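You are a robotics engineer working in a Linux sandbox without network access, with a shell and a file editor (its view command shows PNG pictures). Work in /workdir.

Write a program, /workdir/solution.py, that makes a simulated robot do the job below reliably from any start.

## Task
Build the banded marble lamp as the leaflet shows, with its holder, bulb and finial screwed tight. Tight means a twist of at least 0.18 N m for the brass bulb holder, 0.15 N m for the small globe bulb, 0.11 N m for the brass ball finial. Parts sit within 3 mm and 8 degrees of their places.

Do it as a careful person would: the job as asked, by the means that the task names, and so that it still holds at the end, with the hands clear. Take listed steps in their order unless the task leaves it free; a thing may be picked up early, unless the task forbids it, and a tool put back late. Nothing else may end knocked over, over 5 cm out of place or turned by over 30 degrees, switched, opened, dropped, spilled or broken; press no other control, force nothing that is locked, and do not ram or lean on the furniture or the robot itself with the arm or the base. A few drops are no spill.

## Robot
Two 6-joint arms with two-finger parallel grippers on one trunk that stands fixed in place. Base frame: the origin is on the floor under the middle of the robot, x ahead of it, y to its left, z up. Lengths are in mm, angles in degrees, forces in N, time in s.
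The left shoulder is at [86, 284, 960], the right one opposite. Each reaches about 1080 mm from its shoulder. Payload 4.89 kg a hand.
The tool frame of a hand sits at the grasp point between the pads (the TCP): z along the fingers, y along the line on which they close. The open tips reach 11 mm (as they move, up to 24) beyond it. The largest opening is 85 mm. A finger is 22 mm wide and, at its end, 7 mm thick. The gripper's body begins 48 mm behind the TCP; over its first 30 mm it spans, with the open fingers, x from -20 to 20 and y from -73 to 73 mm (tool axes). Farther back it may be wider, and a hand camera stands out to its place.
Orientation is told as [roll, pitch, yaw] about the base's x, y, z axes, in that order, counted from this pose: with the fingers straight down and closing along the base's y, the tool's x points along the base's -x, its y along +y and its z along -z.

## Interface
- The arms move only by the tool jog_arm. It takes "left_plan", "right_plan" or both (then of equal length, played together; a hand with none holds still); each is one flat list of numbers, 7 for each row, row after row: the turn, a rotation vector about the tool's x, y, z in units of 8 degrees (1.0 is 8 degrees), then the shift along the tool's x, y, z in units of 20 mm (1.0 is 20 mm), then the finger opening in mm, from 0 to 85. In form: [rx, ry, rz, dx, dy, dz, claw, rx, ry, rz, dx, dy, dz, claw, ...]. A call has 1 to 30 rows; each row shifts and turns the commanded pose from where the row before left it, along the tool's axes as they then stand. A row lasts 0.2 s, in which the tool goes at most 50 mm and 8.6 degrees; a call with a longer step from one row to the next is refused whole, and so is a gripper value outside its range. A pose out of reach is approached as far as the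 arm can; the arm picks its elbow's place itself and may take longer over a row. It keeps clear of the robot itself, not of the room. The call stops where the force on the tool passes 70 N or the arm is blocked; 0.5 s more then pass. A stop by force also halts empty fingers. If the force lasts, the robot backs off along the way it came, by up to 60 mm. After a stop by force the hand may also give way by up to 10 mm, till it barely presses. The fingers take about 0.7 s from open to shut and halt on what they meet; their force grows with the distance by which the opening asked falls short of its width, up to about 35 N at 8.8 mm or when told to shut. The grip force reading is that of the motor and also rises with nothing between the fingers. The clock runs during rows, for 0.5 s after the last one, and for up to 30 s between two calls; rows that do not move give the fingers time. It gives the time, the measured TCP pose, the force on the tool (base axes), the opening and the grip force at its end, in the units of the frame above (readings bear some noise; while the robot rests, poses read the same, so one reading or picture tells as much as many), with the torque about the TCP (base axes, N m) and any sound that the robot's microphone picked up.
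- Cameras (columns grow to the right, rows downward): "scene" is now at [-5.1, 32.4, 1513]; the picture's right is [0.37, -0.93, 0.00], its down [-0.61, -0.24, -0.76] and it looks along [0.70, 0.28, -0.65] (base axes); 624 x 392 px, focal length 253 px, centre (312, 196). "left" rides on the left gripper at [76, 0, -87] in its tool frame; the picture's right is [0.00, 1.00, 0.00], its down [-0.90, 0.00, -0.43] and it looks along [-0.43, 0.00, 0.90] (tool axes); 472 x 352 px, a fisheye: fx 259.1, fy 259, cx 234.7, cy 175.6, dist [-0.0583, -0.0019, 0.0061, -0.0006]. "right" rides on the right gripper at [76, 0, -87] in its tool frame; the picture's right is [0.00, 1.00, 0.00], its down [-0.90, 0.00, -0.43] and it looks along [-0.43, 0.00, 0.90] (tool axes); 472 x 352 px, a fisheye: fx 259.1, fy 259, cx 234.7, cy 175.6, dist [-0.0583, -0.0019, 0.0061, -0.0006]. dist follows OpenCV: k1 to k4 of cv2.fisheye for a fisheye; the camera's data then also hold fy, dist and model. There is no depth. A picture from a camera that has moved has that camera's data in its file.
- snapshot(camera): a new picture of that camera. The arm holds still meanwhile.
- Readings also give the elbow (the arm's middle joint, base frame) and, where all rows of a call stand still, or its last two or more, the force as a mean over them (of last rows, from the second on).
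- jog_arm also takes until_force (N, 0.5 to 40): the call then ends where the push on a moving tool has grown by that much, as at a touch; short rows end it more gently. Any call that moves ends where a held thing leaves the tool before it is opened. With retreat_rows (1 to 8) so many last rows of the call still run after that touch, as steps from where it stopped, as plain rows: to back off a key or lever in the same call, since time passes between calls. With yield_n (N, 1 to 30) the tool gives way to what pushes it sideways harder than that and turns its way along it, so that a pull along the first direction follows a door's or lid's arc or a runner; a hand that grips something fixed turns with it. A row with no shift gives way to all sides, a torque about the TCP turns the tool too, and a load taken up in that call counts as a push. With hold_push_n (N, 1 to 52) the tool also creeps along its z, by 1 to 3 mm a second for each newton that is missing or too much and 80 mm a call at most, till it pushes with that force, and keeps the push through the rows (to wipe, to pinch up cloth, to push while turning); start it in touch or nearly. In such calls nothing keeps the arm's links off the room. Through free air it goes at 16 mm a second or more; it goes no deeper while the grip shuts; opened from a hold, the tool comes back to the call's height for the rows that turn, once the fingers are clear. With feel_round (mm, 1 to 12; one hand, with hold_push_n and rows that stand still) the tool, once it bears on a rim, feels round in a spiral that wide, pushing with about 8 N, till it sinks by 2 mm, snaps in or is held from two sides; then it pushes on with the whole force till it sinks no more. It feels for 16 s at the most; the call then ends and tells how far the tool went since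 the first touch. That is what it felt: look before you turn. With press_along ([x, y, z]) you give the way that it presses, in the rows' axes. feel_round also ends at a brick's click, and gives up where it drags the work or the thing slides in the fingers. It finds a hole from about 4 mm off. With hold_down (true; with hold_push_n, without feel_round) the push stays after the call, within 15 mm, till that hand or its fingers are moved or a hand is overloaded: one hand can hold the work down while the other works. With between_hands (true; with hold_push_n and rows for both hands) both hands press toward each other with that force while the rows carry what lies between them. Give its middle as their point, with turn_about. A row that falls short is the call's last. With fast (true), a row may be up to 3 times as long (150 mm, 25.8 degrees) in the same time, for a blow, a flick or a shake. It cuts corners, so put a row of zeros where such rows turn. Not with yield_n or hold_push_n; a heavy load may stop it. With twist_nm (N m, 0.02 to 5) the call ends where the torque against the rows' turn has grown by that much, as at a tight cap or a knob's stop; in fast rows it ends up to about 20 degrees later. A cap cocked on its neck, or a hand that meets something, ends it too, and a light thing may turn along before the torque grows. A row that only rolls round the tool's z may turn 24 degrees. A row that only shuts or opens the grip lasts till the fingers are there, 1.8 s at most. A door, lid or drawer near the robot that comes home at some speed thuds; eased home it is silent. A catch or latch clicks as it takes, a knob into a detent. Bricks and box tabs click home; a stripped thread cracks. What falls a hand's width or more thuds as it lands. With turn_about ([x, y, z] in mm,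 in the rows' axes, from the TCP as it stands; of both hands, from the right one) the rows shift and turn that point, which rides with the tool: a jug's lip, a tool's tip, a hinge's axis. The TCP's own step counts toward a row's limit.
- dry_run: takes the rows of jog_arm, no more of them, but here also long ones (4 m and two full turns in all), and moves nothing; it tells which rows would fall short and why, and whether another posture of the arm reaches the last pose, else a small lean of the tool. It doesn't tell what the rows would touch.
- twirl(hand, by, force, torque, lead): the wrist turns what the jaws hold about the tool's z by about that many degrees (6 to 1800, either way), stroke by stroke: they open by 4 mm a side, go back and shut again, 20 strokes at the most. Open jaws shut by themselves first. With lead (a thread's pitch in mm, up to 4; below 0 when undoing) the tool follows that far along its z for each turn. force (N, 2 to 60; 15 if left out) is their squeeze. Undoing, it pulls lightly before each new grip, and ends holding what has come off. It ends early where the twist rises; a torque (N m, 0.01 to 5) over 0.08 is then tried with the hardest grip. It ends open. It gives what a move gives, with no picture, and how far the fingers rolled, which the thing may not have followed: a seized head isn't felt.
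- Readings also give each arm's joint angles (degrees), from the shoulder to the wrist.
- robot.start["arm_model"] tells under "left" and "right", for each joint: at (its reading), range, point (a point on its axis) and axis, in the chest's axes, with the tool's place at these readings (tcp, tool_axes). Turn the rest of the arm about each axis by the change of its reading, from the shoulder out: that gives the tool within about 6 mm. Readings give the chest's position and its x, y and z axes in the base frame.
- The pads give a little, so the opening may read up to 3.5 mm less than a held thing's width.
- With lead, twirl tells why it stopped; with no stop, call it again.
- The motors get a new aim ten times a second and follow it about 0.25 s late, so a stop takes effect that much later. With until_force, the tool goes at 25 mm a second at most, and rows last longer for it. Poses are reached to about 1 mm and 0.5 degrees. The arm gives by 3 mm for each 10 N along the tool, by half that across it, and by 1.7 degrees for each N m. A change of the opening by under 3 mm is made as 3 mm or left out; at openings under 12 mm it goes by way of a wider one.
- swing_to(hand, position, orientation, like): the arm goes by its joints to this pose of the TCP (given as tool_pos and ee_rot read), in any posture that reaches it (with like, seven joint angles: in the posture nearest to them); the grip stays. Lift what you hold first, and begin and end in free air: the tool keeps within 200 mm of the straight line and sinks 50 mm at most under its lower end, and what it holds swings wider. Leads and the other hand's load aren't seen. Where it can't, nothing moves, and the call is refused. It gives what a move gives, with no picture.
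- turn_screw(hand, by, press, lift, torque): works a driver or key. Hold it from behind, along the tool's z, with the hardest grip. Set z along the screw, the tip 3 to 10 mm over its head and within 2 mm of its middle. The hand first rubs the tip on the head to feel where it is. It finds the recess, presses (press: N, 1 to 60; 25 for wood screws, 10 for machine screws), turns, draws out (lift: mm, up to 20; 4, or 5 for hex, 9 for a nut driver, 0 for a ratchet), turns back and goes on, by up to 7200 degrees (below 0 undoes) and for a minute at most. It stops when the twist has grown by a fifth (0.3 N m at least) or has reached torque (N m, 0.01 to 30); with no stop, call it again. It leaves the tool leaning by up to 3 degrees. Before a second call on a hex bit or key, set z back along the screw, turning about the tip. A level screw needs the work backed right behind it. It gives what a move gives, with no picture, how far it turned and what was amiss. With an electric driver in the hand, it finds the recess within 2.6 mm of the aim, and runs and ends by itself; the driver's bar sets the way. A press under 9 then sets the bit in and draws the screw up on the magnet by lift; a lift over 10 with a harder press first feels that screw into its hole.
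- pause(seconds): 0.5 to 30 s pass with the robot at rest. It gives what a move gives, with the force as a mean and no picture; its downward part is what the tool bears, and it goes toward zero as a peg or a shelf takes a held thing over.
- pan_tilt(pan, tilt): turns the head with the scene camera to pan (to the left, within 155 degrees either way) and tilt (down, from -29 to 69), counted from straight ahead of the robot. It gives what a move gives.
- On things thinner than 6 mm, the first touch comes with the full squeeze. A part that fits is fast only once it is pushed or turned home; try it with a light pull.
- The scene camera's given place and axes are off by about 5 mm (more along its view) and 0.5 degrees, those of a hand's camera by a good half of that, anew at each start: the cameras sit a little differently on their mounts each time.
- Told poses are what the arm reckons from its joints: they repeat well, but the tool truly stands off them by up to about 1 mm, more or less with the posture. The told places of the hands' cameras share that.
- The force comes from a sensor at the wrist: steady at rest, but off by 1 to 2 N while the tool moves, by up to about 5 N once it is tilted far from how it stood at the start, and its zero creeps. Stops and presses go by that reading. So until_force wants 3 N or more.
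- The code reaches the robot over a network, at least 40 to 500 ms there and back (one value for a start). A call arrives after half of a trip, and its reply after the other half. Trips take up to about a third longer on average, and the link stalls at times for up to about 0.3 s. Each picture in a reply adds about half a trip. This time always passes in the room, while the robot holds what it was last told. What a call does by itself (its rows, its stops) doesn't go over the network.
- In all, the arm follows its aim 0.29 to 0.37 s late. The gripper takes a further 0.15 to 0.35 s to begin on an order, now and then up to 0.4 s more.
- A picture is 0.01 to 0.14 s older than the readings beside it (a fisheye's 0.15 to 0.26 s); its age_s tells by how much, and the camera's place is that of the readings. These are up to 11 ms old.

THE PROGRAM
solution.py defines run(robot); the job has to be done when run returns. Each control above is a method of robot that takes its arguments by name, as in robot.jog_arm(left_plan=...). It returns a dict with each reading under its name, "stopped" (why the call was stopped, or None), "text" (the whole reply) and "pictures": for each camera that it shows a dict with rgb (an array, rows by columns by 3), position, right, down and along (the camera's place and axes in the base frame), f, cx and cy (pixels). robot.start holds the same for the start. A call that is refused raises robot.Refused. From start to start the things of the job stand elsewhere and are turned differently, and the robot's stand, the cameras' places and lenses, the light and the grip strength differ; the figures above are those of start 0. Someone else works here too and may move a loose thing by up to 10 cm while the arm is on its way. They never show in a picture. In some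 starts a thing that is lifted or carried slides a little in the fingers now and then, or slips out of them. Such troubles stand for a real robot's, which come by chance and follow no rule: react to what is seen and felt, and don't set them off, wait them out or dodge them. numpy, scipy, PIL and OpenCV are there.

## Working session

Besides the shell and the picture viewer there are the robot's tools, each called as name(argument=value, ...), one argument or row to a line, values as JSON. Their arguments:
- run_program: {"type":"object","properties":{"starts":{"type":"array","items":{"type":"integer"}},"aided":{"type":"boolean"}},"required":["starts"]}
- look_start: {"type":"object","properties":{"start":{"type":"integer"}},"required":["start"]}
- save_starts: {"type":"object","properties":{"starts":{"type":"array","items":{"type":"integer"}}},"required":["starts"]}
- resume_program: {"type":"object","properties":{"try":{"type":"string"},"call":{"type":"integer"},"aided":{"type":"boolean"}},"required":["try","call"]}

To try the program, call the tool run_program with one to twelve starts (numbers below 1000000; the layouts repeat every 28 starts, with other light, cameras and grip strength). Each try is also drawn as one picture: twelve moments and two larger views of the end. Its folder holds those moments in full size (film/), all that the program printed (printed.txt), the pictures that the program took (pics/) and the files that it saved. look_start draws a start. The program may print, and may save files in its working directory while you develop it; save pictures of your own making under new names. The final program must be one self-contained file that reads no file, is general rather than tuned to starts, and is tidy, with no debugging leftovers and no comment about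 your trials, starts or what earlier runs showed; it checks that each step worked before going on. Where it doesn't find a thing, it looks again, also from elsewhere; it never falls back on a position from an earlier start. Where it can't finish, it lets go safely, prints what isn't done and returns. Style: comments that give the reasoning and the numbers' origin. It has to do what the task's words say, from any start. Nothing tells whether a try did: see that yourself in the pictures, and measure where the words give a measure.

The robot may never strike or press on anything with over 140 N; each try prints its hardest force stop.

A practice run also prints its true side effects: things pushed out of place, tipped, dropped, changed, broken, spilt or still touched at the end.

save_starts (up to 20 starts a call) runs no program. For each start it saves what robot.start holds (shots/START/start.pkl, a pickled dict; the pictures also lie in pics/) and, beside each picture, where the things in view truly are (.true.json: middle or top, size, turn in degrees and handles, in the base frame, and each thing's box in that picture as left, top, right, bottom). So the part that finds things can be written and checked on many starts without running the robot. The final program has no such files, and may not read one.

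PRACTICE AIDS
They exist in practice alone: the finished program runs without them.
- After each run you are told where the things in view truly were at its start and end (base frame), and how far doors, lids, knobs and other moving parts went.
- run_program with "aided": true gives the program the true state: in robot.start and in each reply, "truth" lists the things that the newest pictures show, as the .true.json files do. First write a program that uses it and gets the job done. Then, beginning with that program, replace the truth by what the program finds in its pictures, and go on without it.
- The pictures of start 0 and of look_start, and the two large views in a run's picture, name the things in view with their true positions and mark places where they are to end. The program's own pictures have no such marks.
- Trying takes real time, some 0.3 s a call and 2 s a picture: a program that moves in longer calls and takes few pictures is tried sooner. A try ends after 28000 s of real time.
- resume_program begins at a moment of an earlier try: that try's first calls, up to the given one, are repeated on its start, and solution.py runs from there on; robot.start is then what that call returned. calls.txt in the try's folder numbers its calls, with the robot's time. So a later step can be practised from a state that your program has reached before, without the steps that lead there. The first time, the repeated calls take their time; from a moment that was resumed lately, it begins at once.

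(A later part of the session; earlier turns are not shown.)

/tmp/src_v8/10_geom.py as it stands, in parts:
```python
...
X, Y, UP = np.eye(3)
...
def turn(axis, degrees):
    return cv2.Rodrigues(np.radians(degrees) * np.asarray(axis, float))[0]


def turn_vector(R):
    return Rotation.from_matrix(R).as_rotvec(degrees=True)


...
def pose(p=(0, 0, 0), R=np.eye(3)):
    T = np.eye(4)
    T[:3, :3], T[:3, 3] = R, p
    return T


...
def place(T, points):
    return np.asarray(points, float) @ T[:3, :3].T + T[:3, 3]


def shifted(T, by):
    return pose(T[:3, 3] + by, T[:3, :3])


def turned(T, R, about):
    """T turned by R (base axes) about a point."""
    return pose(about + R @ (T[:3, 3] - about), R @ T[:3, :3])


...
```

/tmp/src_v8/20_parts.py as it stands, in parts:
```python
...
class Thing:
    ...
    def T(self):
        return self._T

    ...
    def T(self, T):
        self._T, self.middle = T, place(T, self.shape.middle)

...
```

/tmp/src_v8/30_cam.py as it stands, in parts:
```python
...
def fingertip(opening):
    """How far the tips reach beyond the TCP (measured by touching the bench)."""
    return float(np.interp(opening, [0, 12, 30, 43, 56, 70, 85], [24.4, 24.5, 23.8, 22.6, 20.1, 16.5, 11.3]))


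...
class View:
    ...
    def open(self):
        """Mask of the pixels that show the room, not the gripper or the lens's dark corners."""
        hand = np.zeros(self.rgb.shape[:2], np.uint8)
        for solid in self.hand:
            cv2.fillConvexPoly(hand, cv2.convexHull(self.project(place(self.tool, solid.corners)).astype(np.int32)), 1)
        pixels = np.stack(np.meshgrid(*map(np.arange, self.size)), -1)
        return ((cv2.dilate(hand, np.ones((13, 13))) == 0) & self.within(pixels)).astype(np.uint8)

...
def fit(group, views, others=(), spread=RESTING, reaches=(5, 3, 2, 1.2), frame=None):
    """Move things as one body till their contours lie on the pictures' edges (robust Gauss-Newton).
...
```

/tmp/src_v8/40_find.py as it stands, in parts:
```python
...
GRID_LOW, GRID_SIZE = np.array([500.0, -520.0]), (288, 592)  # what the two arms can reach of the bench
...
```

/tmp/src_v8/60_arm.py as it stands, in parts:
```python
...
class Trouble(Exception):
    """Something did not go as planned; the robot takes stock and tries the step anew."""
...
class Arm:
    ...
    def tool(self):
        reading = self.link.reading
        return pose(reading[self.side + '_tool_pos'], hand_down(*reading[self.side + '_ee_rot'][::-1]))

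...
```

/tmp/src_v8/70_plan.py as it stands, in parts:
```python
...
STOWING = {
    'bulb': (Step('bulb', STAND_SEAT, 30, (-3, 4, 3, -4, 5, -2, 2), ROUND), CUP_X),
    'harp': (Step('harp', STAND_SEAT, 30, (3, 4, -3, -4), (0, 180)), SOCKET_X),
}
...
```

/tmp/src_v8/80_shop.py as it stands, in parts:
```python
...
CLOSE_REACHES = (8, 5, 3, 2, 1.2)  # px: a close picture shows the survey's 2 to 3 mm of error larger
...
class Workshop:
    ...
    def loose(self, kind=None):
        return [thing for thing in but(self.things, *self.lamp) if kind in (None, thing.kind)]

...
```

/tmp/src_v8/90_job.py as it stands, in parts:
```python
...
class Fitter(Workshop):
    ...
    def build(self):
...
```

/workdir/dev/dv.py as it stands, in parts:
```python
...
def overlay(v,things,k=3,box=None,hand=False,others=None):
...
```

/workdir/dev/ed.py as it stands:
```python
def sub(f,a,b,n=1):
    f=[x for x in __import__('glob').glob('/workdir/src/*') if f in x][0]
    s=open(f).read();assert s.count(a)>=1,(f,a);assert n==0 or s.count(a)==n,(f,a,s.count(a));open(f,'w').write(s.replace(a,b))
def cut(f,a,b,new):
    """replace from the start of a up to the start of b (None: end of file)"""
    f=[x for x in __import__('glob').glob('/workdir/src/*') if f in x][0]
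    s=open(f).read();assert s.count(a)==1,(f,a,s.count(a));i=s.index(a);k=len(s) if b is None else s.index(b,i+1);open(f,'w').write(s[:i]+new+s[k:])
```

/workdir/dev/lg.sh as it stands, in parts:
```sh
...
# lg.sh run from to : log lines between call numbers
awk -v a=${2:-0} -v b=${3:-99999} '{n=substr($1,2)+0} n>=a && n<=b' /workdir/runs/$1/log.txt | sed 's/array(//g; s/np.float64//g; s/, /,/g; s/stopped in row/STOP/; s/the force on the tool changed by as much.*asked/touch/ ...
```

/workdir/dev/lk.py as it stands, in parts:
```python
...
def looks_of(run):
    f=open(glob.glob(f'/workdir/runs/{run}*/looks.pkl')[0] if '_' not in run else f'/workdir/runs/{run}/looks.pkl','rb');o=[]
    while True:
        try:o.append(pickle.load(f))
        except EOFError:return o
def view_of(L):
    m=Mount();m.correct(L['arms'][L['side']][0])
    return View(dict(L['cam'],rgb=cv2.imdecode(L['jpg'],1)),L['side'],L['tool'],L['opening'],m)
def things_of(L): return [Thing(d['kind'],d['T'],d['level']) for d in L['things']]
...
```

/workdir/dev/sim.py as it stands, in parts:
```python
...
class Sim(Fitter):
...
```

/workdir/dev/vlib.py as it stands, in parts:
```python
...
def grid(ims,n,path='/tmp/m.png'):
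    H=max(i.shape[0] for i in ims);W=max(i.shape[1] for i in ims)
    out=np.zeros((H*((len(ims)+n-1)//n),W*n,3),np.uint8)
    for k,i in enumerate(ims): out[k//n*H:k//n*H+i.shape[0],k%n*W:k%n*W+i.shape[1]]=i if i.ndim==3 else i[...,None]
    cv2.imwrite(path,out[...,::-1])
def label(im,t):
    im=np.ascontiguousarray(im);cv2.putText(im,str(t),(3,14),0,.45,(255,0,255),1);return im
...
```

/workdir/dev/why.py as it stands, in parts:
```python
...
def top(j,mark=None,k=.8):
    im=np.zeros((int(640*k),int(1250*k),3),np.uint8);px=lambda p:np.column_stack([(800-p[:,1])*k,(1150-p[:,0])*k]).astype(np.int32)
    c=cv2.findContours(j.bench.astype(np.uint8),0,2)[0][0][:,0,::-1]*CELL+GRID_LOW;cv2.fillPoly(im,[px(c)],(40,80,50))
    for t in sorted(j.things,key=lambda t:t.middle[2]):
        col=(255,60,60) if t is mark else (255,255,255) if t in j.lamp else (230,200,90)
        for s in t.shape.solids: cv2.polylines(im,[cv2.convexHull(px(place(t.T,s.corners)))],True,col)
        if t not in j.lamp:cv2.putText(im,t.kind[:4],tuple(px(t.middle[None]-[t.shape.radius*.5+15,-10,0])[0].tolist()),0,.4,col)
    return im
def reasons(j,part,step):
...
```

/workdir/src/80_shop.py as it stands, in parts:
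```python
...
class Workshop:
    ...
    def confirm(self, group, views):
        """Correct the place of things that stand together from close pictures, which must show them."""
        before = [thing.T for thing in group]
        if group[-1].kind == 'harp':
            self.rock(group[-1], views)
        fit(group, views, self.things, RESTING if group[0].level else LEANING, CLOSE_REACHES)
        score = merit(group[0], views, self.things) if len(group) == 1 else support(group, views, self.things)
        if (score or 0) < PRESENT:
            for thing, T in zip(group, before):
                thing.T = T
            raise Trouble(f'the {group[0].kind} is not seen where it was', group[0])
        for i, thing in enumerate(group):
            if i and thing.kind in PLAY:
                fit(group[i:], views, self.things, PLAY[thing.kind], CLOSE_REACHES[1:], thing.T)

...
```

```bash
cd /workdir; ls runs | tail -30 | tr '\n' ' '; for s in 100 104 105 109; do echo == $s; sed -n '/INJECT harp/,$p' runs/032_start$s/log.txt | grep "HUNT\|TROUBLE\|PICK\|PUT\|PUSH\|confirm harp\|CKPT" | sed 's/, /,/g;s/array(//g; s/np.float64//g' | cut -c1-150 | head -22; done; cat dev/why.py
```

```text
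030_start82 030_start83 030_start84 030_start85 030_start86 030_start87 031_start76 031_start77 031_start88 031_start89 031_start90 031_start91 031_start92 031_start93 031_start94 031_start95 031_start96 031_start97 032_start100 032_start101 032_start102 032_start103 032_start104 032_start105 032_start106 032_start107 032_start108 032_start109 032_start98 032_start99 == 100
[332 1097s] CKPT 11  cpu 69
[332 1097s] TROUBLE no harp is to be seen
[332 1097s] CKPT 11  cpu 69
[363 1179s] HUNTING harp
[363 1179s] HUNT harp ([ 804.2,-121.4, 748.6]),[-0. , 1. , 0.1]),(0.78),'')
[363 1179s] CKPT 11  cpu 88
[368 1214s]   confirm harp 1 moved [ 0.1 -0.  -1.2] [-0.1 -0.3 -0. ] sup 0.56  
[368 1214s] PICK shade right lean 0 w 4 [ 938.1 -173.6  794. ]
[375 1233s] PUT [ 840. -300.  740.] [0. 0. 1.]
[383 1256s] CKPT 11  cpu 92
[383 1256s] TROUBLE no grip on the harp is free
[383 1256s] CKPT 11  cpu 93
[412 1330s] HUNTING harp
[419 1354s] HUNT harp ([ 803.9,-121.5, 747.5]),[-0. , 1. , 0.1]),(0.73),'')
[419 1354s] CKPT 11  cpu 115
[423 1380s]   confirm harp 1 moved [ 0.  -0.1 -2.2] [ 0.2  0.1 -0.1] sup 0.58  
[423 1380s] PUSH harp right [ 804.  -121.5  747.3] [36.  0.  0.]
[425 1387s]   confirm harp 1 moved [ 0.2 -0.   0.7] [ 0.  -0.7  0. ] sup 0.67  
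[428 1397s] TROUBLE the harp had to be pushed into the open
[428 1397s] CKPT 11  cpu 117
[458 1471s] HUNTING harp
[465 1496s] HUNT harp ([ 804. ,-121.4, 747.7]),[-0. , 1. , 0.1]),(0.72),'')
== 104
[320 1005s] CKPT 11  cpu 64
[320 1005s] PICK harp left lean 1 w 21 [783.  102.2 954.3]
[322 1010s] TROUBLE the harp is not seen where it was
[322 1010s]   confirm harp 1 moved [0. 0. 0.] [0. 0. 0.] sup 0.12  
[322 1010s] CKPT 11  cpu 64
[351 1081s] HUNTING harp
[354 1097s] TROUBLE the left arm finds no free way
[356 1103s] HUNT harp ([869.8,227.3,746.7]),[-0. , 1. , 0.1]),(0.69),'')
[356 1103s] CKPT 11  cpu 85
[362 1134s]   confirm harp 1 moved [ 0.   0.1 -1.6] [ 0.2 -0.2  0. ] sup 0.62  
[362 1134s] PICK harp left lean -7 w 6 [869.1 227.9 746.6]
[364 1139s]   confirm harp 1 moved [ 0.4 -0.8 -0.9] [-0.5 -0.1 -0.4] sup 0.76  
[369 1150s] PUT [893.7 530.3 742.3] [0.  1.  0.1]
[376 1164s]   confirm harp 1 moved [-0.  -0.2  0. ] [ 2.2 -0.9 -0. ] sup 0.76  
[376 1164s] CKPT 11  cpu 86
[376 1164s] TROUBLE no grip on the harp is free
[376 1164s] CKPT 11  cpu 88
[405 1236s] HUNTING harp
[412 1263s] HUNT harp ([870.4,470.5,747.7]),[-0. , 1. , 0.1]),(0.78),'')
[412 1263s] CKPT 11  cpu 103
[416 1285s]   confirm harp 1 moved [ 0.   0.1 -3.1] [ 0.4 -0.1 -0. ] sup 0.66  
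[416 1285s] PICK harp left lean -7 w 6 [870.4 470.3 746.4]
== 105
[455 1279s] CKPT 11  cpu 111
[455 1279s] TROUBLE no harp is to be seen
[455 1279s] CKPT 11  cpu 111
[484 1343s] HUNTING harp
[491 1369s] HUNT harp ([893.8,332.4,755.5]),[-0.3, 1. ,-0.1]),(0.73),'')
[491 1369s] CKPT 11  cpu 135
[496 1397s]   confirm harp 1 moved [-0.  -0.   0.4] [ 0. -0.  0.] sup 0.64  
[496 1397s] TROUBLE no grip on the harp is free
[496 1397s] CKPT 11  cpu 136
[524 1456s] HUNTING harp
[529 1478s] TROUBLE the left arm finds no free way
[529 1478s] HUNT harp ([893.8,332.5,754.4]),[-0.3, 1. ,-0.1]),(0.76),'')
[529 1478s] CKPT 11  cpu 162
[534 1508s]   confirm harp 1 moved [ 0.  -0.   0.3] [ 0. -0. -0.] sup 0.65  
[534 1508s] TROUBLE no grip on the harp is free
[534 1508s] CKPT 11  cpu 164
[562 1567s] HUNTING harp
[567 1589s] TROUBLE the left arm finds no free way
[567 1589s] HUNT harp ([893.6,332.5,754.7]),[-0.3, 1. ,-0.1]),(0.76),'')
[567 1589s] CKPT 11  cpu 187
[572 1616s]   confirm harp 1 moved [ 0.  -0.   0.9] [ 0. -0.  0.] sup 0.65  
[572 1616s] TROUBLE no grip on the harp is free
== 109
[284 925s] CKPT 11  cpu 59
[284 925s] TROUBLE no harp is to be seen
[284 925s] CKPT 11  cpu 59
[314 1000s] HUNTING harp
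[321 1026s] HUNT harp ([802.2, 81.8,766.9]),[-0. , 0.9,-0.3]),(0.75),'')
[321 1026s] CKPT 11  cpu 80
[322 1047s] TROUBLE the right arm finds no free way
[325 1056s]   confirm harp 1 moved [-0.5 -1.6  0.4] [ 2.3 -0.2 -0. ] sup 0.68  
[325 1056s] TROUBLE no grip on the harp is free
[325 1056s] CKPT 11  cpu 82
[354 1127s] HUNTING harp
[361 1154s] HUNT harp ([802.2, 81.9,766.9]),[-0. , 0.9,-0.3]),(0.76),'')
[361 1154s] CKPT 11  cpu 103
[362 1174s] TROUBLE the right arm finds no free way
[365 1183s]   confirm harp 1 moved [ 0.2 -1.7 -0.2] [ 2.2  0.4 -0.4] sup 0.66  
[365 1183s] TROUBLE no grip on the harp is free
[365 1183s] CKPT 11  cpu 106
[394 1254s] HUNTING harp
[401 1280s] HUNT harp ([802.2, 81.8,767. ]),[-0. , 0.9,-0.3]),(0.74),'')
[401 1280s] CKPT 11  cpu 127
[402 1302s] TROUBLE the right arm finds no free way
[405 1311s]   confirm harp 1 moved [-0.8 -1.4  0.9] [ 1.8 -0.   0.3] sup 0.68  
"""why.py [-d c] seeds: top view of the sim's end state, and why grips fail"""
from sim import *
import dv
dv.PATIENCE=4
def top(j,mark=None,k=.8):
    im=np.zeros((int(640*k),int(1250*k),3),np.uint8);px=lambda p:np.column_stack([(800-p[:,1])*k,(1150-p[:,0])*k]).astype(np.int32)
    c=cv2.findContours(j.bench.astype(np.uint8),0,2)[0][0][:,0,::-1]*CELL+GRID_LOW;cv2.fillPoly(im,[px(c)],(40,80,50))
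    for t in sorted(j.things,key=lambda t:t.middle[2]):
        col=(255,60,60) if t is mark else (255,255,255) if t in j.lamp else (230,200,90)
        for s in t.shape.solids: cv2.polylines(im,[cv2.convexHull(px(place(t.T,s.corners)))],True,col)
        if t not in j.lamp:cv2.putText(im,t.kind[:4],tuple(px(t.middle[None]-[t.shape.radius*.5+15,-10,0])[0].tolist()),0,.4,col)
    return im
def reasons(j,part,step):
    pl=j.planner(part,step);C=collections.Counter()
    for cost,side,g in pl.picks(part):
        T=part.T@g.G;why=[]
        for name,P,m in(('',T,2.5),('hov-',hover_over(T),2.5)):
            q=joints(side,P)
            if q is None:why.append(name+'reach');continue
            sp=posture(side,q)[1]
            if bench_gap(P,g.opening)<.5:why.append(name+'bench')
            if cdist(sp,PARKED[OTHER[side]]).min()<165:why.append(name+'other arm')
            for t in pl.others+[part]:
                if hand_gap(P,g.opening,[t])<(.5 if t is part else m):why.append(name+'hand:'+t.kind)
                if arm_gap(sp,[t])<0 and arm_gap(sp,[])>=0:why.append(name+'arm:'+t.kind)
            if arm_gap(sp,[])<0:why.append(name+'arm:bench')
            if why:break
        C[side[0]+' '+(why[0] if why else f'FREE lean {g.lean} fit {g.lean in step.leans and bool(pl.fitting(side,g))}')]+=1
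    print('   ',part.kind,part.middle,'up',part.T[2,:3]*100,'lifts',lifts_off(part,pl.others),dict(C))
if __name__=='__main__':
    a=sys.argv[1:];c=0;ims=[]
    if '-d' in a:i=a.index('-d');c=float(a[i+1]);del a[i:i+2]
    for s in a:
        j=play(int(s),False,c);part=None
        if 0<len(j.lamp)<=len(STEPS):
            step=STEPS[len(j.lamp)-1]
            for part in j.loose(step.kind):reasons(j,part,STOWING[step.kind][0] if step.kind in STOWING and not upright(part) else step)
        ims.append(label(top(j,part,.6),s))
    grid(ims,2 if len(ims)<7 else 3)
```

```bash
cd /workdir/dev; cat ck.py | head -30; cat > t66.py <<'E'
from why import *
import re
np.set_printoptions(precision=1)
def load(run,n):
    S=pickle.load(open(f'/workdir/runs/{run}/ck{n}.pkl','rb'));j=Sim(0,True)
    j.things=[]
    for d in S['things']:
        t=Thing(d['kind'],d['T'],d['level']);t.inspected=True;t.ready=d['ready'];t.fallen=d['fallen'];j.things.append(t)
    j.world=list(j.things);j.lamp=[j.things[i] for i in S['lamp']];j.site=j.lamp[0];j.bench=np.unpackbits(S['bench']).reshape(GRID_SIZE);j.shunned=S['extra']['shunned']
    return j
STUCK=[('032_start100',383),('032_start104',376),('032_start105',529),('032_start109',361)]
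if __name__=='__main__':
  ims=[]
  for r,n in STUCK:
    j=load(r,n);h=j.loose('harp')[0];print(r,h.T[2,:3]*100,'clear',h.clearance,'stud',place(h.T,128*UP));reasons(j,h,STOWING['harp'][0]);ims.append(label(top(j,h,.7),r))
  grid(ims,2)
E
python3 t66.py
```

```text
"""load(run,n) -> Fitter with state, no robot"""
from dv import *
class FakeRobot:
    Refused=Exception
    def __init__(s):
        s.start={}
        for h in SIDES:
            s.start.update({h+'_tool_pos':PARK[h][:3,3],h+'_ee_rot':[0,0,0],h+'_grip_width':85,h+'_joint angles':np.insert(joints(h,PARK[h]),2,0)})
import dv
_h=open('/workdir/dev/harness.py').read();_g=dict(dv.__dict__);exec(_h[_h.index('class Dev'):_h.index('def err')],_g)
def load(run,n):
    j=Fitter(FakeRobot());_g['restore'](j,pickle.load(open(f'/workdir/runs/{run}/ck{n}.pkl','rb')));return j
032_start100 [ 2.1 99.7  7.3] clear -1.613390697295813 stud [ 752.5 -157.6  751. ]
    harp [ 804.1 -121.8  746.4] up [ 2.1 99.7  7.3] lifts True {'r bench': 16, 'l bench': 12}
032_start104 [ 0.  99.9  4.7] clear -3.6615290015793107 stud [846.8 411.1 748.3]
    harp [869.9 469.6 745.3] up [ 0.  99.9  4.7] lifts True {'l bench': 20}
032_start105 [-29.8  95.1  -8.4] clear -0.9779627751596536 stud [937.1 378.  749.1]
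    harp [893.8 332.5 754.4] up [-29.8  95.1  -8.4] lifts True {'l bench': 14}
032_start109 [ -3.   94.2 -33.3] clear 0.00634315301249444 stud [802.   22.5 745.9]
    harp [802.2  81.9 766.9] up [ -3.   94.2 -33.3] lifts True {'l arm:bulb': 5, 'r FREE lean -8 fit False': 1, 'r FREE lean -7 fit False': 1, 'r FREE lean -6 fit False': 1, 'r bench': 4, 'l hand:band': 1, 'l hand:foot': 7, 'r FREE lean 9 fit False': 1, 'r FREE lean 6 fit False': 1, 'r FREE lean 7 fit False': 1, 'r FREE lean 8 fit False': 1, 'r hand:foot': 1, 'l bench': 1}
```

View /tmp/m.png

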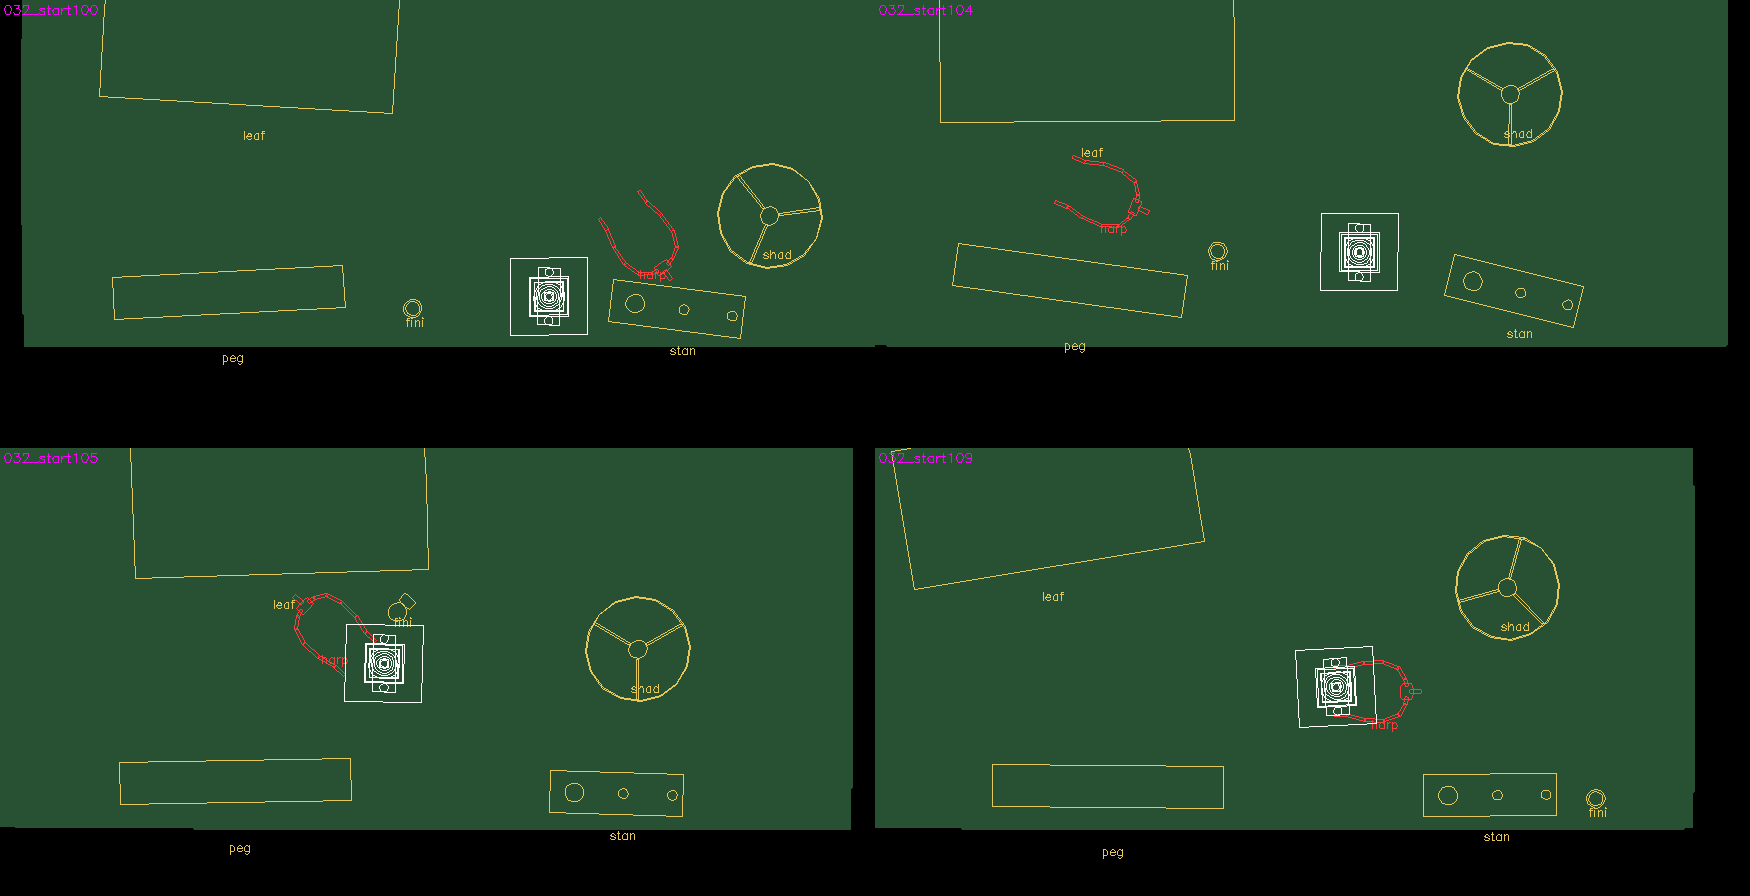

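```bash
cd /workdir/dev; cat > t67.py <<'E'
from lk import *
np.set_printoptions(precision=1)
CS=[]
for r,n in ((100,329),(101,333),(104,306),(104,309),(105,452),(108,350),(108,353),(109,281)):
    LL=looks_of(f'032_start{r}');i=[k for k,L in enumerate(LL) if L['n']==n][0];L=LL[i]
    first=[M for M in LL[:i] if M['arms'][L['side']][2] is not None and M['things'][M['arms'][L['side']][2]]['kind']=='harp']
    CS.append((r,n,L,first[1]['arms'][L['side']][3]))
if __name__=='__main__':
  ims=[]
  for r,n,L,H in CS:
    v=view_of(L);TH=[t for t in things_of(L) if t.kind!='harp'];fr=v.tool@pose((fingertip(21)-10)*UP);T0=v.tool@H;R=[];t0=time.time()
    for a,b,c in itertools.product((-6,-3,0,3,6),range(-9,10,3),(-12,-6,0,6,12)):
        t=Thing('harp',turned(T0,turn(fr[:3,:3]@[a,b,0],1)@turn(T0[:3,2],c),fr[:3,3]));t.score=fit([t],[v],TH,(3,.4,3,1.5,1.5,1.5),CLOSE_REACHES,fr);R.append((t.score,(a,b,c),t))
    R.sort(key=lambda x:-x[0]);t=R[0][2];rv=turn_vector(t.T[:3,:3]@T0[:3,:3].T)
    print(r,n,[(round(s,2),p) for s,p,_ in R[:4]],'tool',rv@fr[:3,:3],'harp',rv@T0[:3,:3],'hub',(place(t.T,110*UP)-place(T0,110*UP))@fr[:3,:3],round(time.time()-t0))
    ims.append(label(overlay(v,[t],3,(place(t.T,[0,0,65]),75),others=[t]),f'{r} {n}'))
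  grid(ims,4)
E
python3 t67.py | sed 's/np.float64//g'
```

```text
100 329 [((0.82), (0, 0, 0)), ((0.82), (3, 0, 0)), ((0.82), (3, 3, 0)), ((0.81), (-3, -3, 0))] tool [-0.1 -1.1 -0.3] harp [-0.3 -1.1  0.3] hub [ 0.4 -0.  -0.4] 6
101 333 [((0.84), (-3, 0, 0)), ((0.84), (0, 0, 0)), ((0.84), (3, 0, 0)), ((0.84), (3, -3, 0))] tool [-0.3 -0.4 -0.4] harp [-0.5  0.2  0.3] hub [-0.2  0.1  0.5] 6
104 306 [((0.83), (0, 0, 0)), ((0.83), (-3, 0, 0)), ((0.82), (-3, 3, 0)), ((0.82), (3, -3, 0))] tool [-0.3 -0.1 -0.4] harp [-0.4 -0.1  0.3] hub [-0.1  0.1  0.2] 6
104 309 [((0.78), (3, 0, -6)), ((0.78), (3, 3, -6)), ((0.78), (3, 0, 0)), ((0.76), (-3, -6, 6))] tool [1.4 0.7 2.2] harp [ 2.   0.2 -1.8] hub [ 0.4 -0.2 -0.3] 6
105 452 [((0.76), (-3, 0, 0)), ((0.75), (0, 0, 0)), ((0.74), (0, -3, 0)), ((0.74), (-3, 3, 0))] tool [-0.6 -0.2 -0.2] harp [-0.7 -0.1  0.1] hub [ 0.1 -0.  -0. ] 6
108 350 [((0.79), (0, 0, 0)), ((0.79), (3, 0, 0)), ((0.78), (3, -3, 0)), ((0.78), (-3, 3, 0))] tool [-0.2 -0.1 -0. ] harp [-0.2 -0.  -0. ] hub [ 0.  -0.  -0.1] 6
108 353 [((0.82), (0, 0, 0)), ((0.81), (3, -3, 0)), ((0.81), (3, 0, -6)), ((0.78), (-3, 0, 0))] tool [ 0.1 -0.5  0.3] harp [-0.   0.6 -0.3] hub [ 0.4 -0.1 -0.4] 6
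109 281 [((0.83), (3, -3, 0)), ((0.82), (0, -3, 0)), ((0.82), (0, 0, 0)), ((0.82), (3, 0, -6))] tool [ 0.4 -1.5  0.3] harp [-0.3  1.6 -0.2] hub [ 0.2  0.  -0.1] 6
```

View /tmp/m.png

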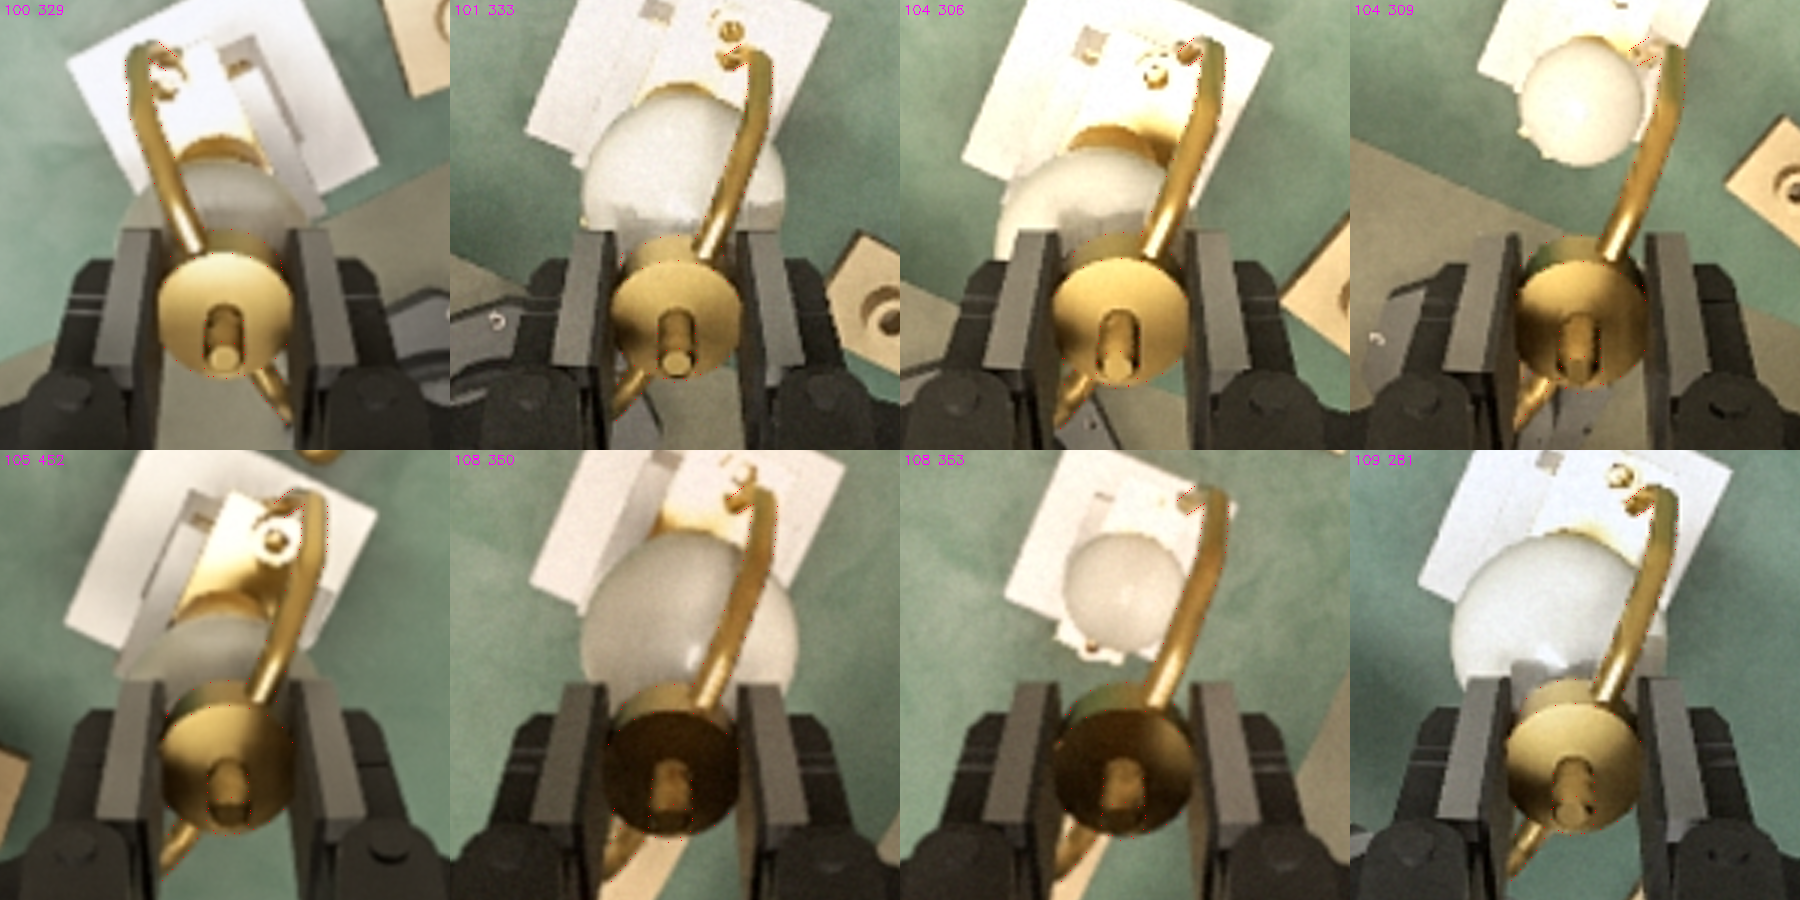

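```bash
cd /workdir/dev; cat > /tmp/e1.py <<'E'
from ed import *
sub('80_shop','''            raise Trouble(f'the {group[0].kind} is not seen where it was', group[0])
''','''            raise Trouble(f'the {group[0].kind} is not seen where it was', group[0])
        if not group[0].level and group[0].clearance < 0:  # depth is what a picture tells least, and nothing lies in the bench
            group[0].T = shifted(group[0].T, -group[0].clearance * UP)
''')
E
PYTHONPATH=/workdir/dev python3 /tmp/e1.py; tail -22 sim.py; cat > t68.py <<'E'
from t66 import *
import sim
for r,n in STUCK:
    j=load(r,n);sim.SIM=j;h=j.loose('harp')[0];h.T=shifted(h.T,max(0,-h.clearance)*UP);print('==',r);reasons(j,h,STOWING['harp'][0]);j.shunned=[]
    j.build()
E
python3 t68.py
```

```text
        j.r.floor=TABLE+step.rests;j.say('  mate',step.kind,step.seat);return super().mate(arm,step,goal)
    def finish(j):
        try:
            j.clear_hands()
            for arm in j.arms.values():j.park(arm)
        except Trouble as e:j.say('FINISH',e);j.bad+=1
import builtins,dv
def spy_print(*a,**k):
    if 'looking again' in str(a[0]):SIM.troubles.append(str(a[0]).replace('; looking again',''));SIM.say('TROUBLE',*a)
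dv.__dict__["print"]=spy_print;dv.__dict__["support"]=lambda *a:1
def play(seed,verbose=False,chance=0):
    j=Sim(seed,verbose,chance);t0=time.process_time()
    global SIM;SIM=j
    try:j.build()
    except Exception:print(seed,'CRASH',traceback.format_exc()[-250:].replace('\n','|'))
    tr=collections.Counter(t for t in j.troubles if 'slipped' not in t)
    print(seed,'OK  ' if len(j.lamp)>len(STEPS) else f'FAIL at {len(j.lamp)}','picks',j.picks,f'sim {j.r.t:.0f}s cpu {time.process_time()-t0:.0f}s','bad',j.bad,dict(tr) or '',[l[5:] for l in j.log if l.startswith(('DROP','PUSH'))] or '',flush=True)
    return j
if __name__=='__main__':
    a=sys.argv[1:];v='-v' in a;a=[x for x in a if x!='-v'];c=0
    if '-d' in a:i=a.index('-d');c=float(a[i+1]);del a[i:i+2]
    for s in a: play(int(s),v,c)
== 032_start100
    harp [ 804.1 -121.8  748. ] up [ 2.1 99.7  7.3] lifts True {'r hand:stand': 15, 'l arm:holder': 2, 'l arm:bulb': 4, 'l hand:stand': 5, 'r bench': 1, 'l bench': 1}
1.1 survey 13
2.0 PUSH harp right [ 804.1 -121.8  748. ] [36.  0.  0.] [   0.    0. -100.]
2.0 TROUBLE the harp had to be pushed into the open; looking again
2.3 survey 13
2.3 pick harp right -3 [ 834.1 -121.8  748. ]
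2.4   mate harp 12.0
2.6 pick harp right 1 [ 703.  -211.7  817. ]
2.6   mate harp 150
2.9 pick shade right 0 [ 841.4 -299.6  794. ]
3.0   mate shade 166
3.3 pick finial left 0 [709.2 210.3 759.9]
3.4   mate finial 268.5
== 032_start104
    harp [869.9 469.6 749. ] up [ 0.  99.9  4.7] lifts True {'l FREE lean -7 fit False': 1, 'l FREE lean -6 fit False': 1, 'l FREE lean -5 fit False': 1, 'l FREE lean -4 fit True': 1, 'l FREE lean 7 fit False': 1, 'l FREE lean 8 fit False': 1, 'l FREE lean 9 fit False': 1, 'l FREE lean 10 fit False': 1, 'l hand:finial': 2, 'l FREE lean -10 fit False': 1, 'l FREE lean -9 fit False': 1, 'l FREE lean -8 fit False': 1, 'l FREE lean 4 fit False': 1, 'l FREE lean 5 fit False': 1, 'l FREE lean 6 fit False': 1, 'l arm:tall block': 1, 'l FREE lean 11 fit False': 1, 'l bench': 2}
3.8 survey 13
3.9 pick harp left -4 [869.9 469.6 749. ]
3.9   mate harp 12.0
4.2 pick harp left 1 [ 723. -156.  817.]
4.2   mate harp 150
4.3 pick shade right 2 [1015.  -107.6  794. ]
4.4   mate shade 166
4.6 pick finial left 0 [790.9 310.2 759.9]
4.7   mate finial 268.5
== 032_start105
    harp [893.8 332.5 755.3] up [-29.8  95.1  -8.4] lifts True {'l bench': 14}
5.2 survey 13
5.7 TROUBLE no grip on the harp is free; looking again
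6.0 survey 13
6.4 TROUBLE no grip on the harp is free; looking again
6.7 survey 13
7.1 TROUBLE no grip on the harp is free; looking again
7.4 survey 13
7.8 TROUBLE no grip on the harp is free; looking again
== 032_start109
    harp [802.2  81.9 766.9] up [ -3.   94.2 -33.3] lifts True {'l arm:bulb': 5, 'r FREE lean -8 fit False': 1, 'r FREE lean -7 fit False': 1, 'r FREE lean -6 fit False': 1, 'r bench': 4, 'l hand:band': 1, 'l hand:foot': 7, 'r FREE lean 9 fit False': 1, 'r FREE lean 6 fit False': 1, 'r FREE lean 7 fit False': 1, 'r FREE lean 8 fit False': 1, 'r hand:foot': 1, 'l bench': 1}
8.4 survey 13
8.6 pick harp right -7 [802.2  81.9 766.9]
8.6   put [825.  -23.5 742.3] [ 0.  99.6  8.7]
8.7 pick harp right -3 [780. -70. 748.]
8.8   mate harp 12.0
9.0 pick harp left 1 [ 654.3 -123.8  817. ]
9.1   mate harp 150
9.6 pick shade right 2 [ 950.3 -103.4  794. ]
9.7   mate shade 166
10.0 pick finial left 0 [ 649.  -229.8  759.9]
10.1   mate finial 268.5
```

```bash
cd /workdir; ls; wc -l src/*
```

```text
__pycache__
dev
pics
runs
shots
solution.py
src
start0
tl.py
   253 src/10_geom.py
    80 src/20_parts.py
   315 src/30_cam.py
   331 src/40_find.py
   240 src/50_reach.py
   114 src/60_arm.py
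   376 src/70_plan.py
   295 src/80_shop.py
   480 src/90_job.py
  2484 total
```

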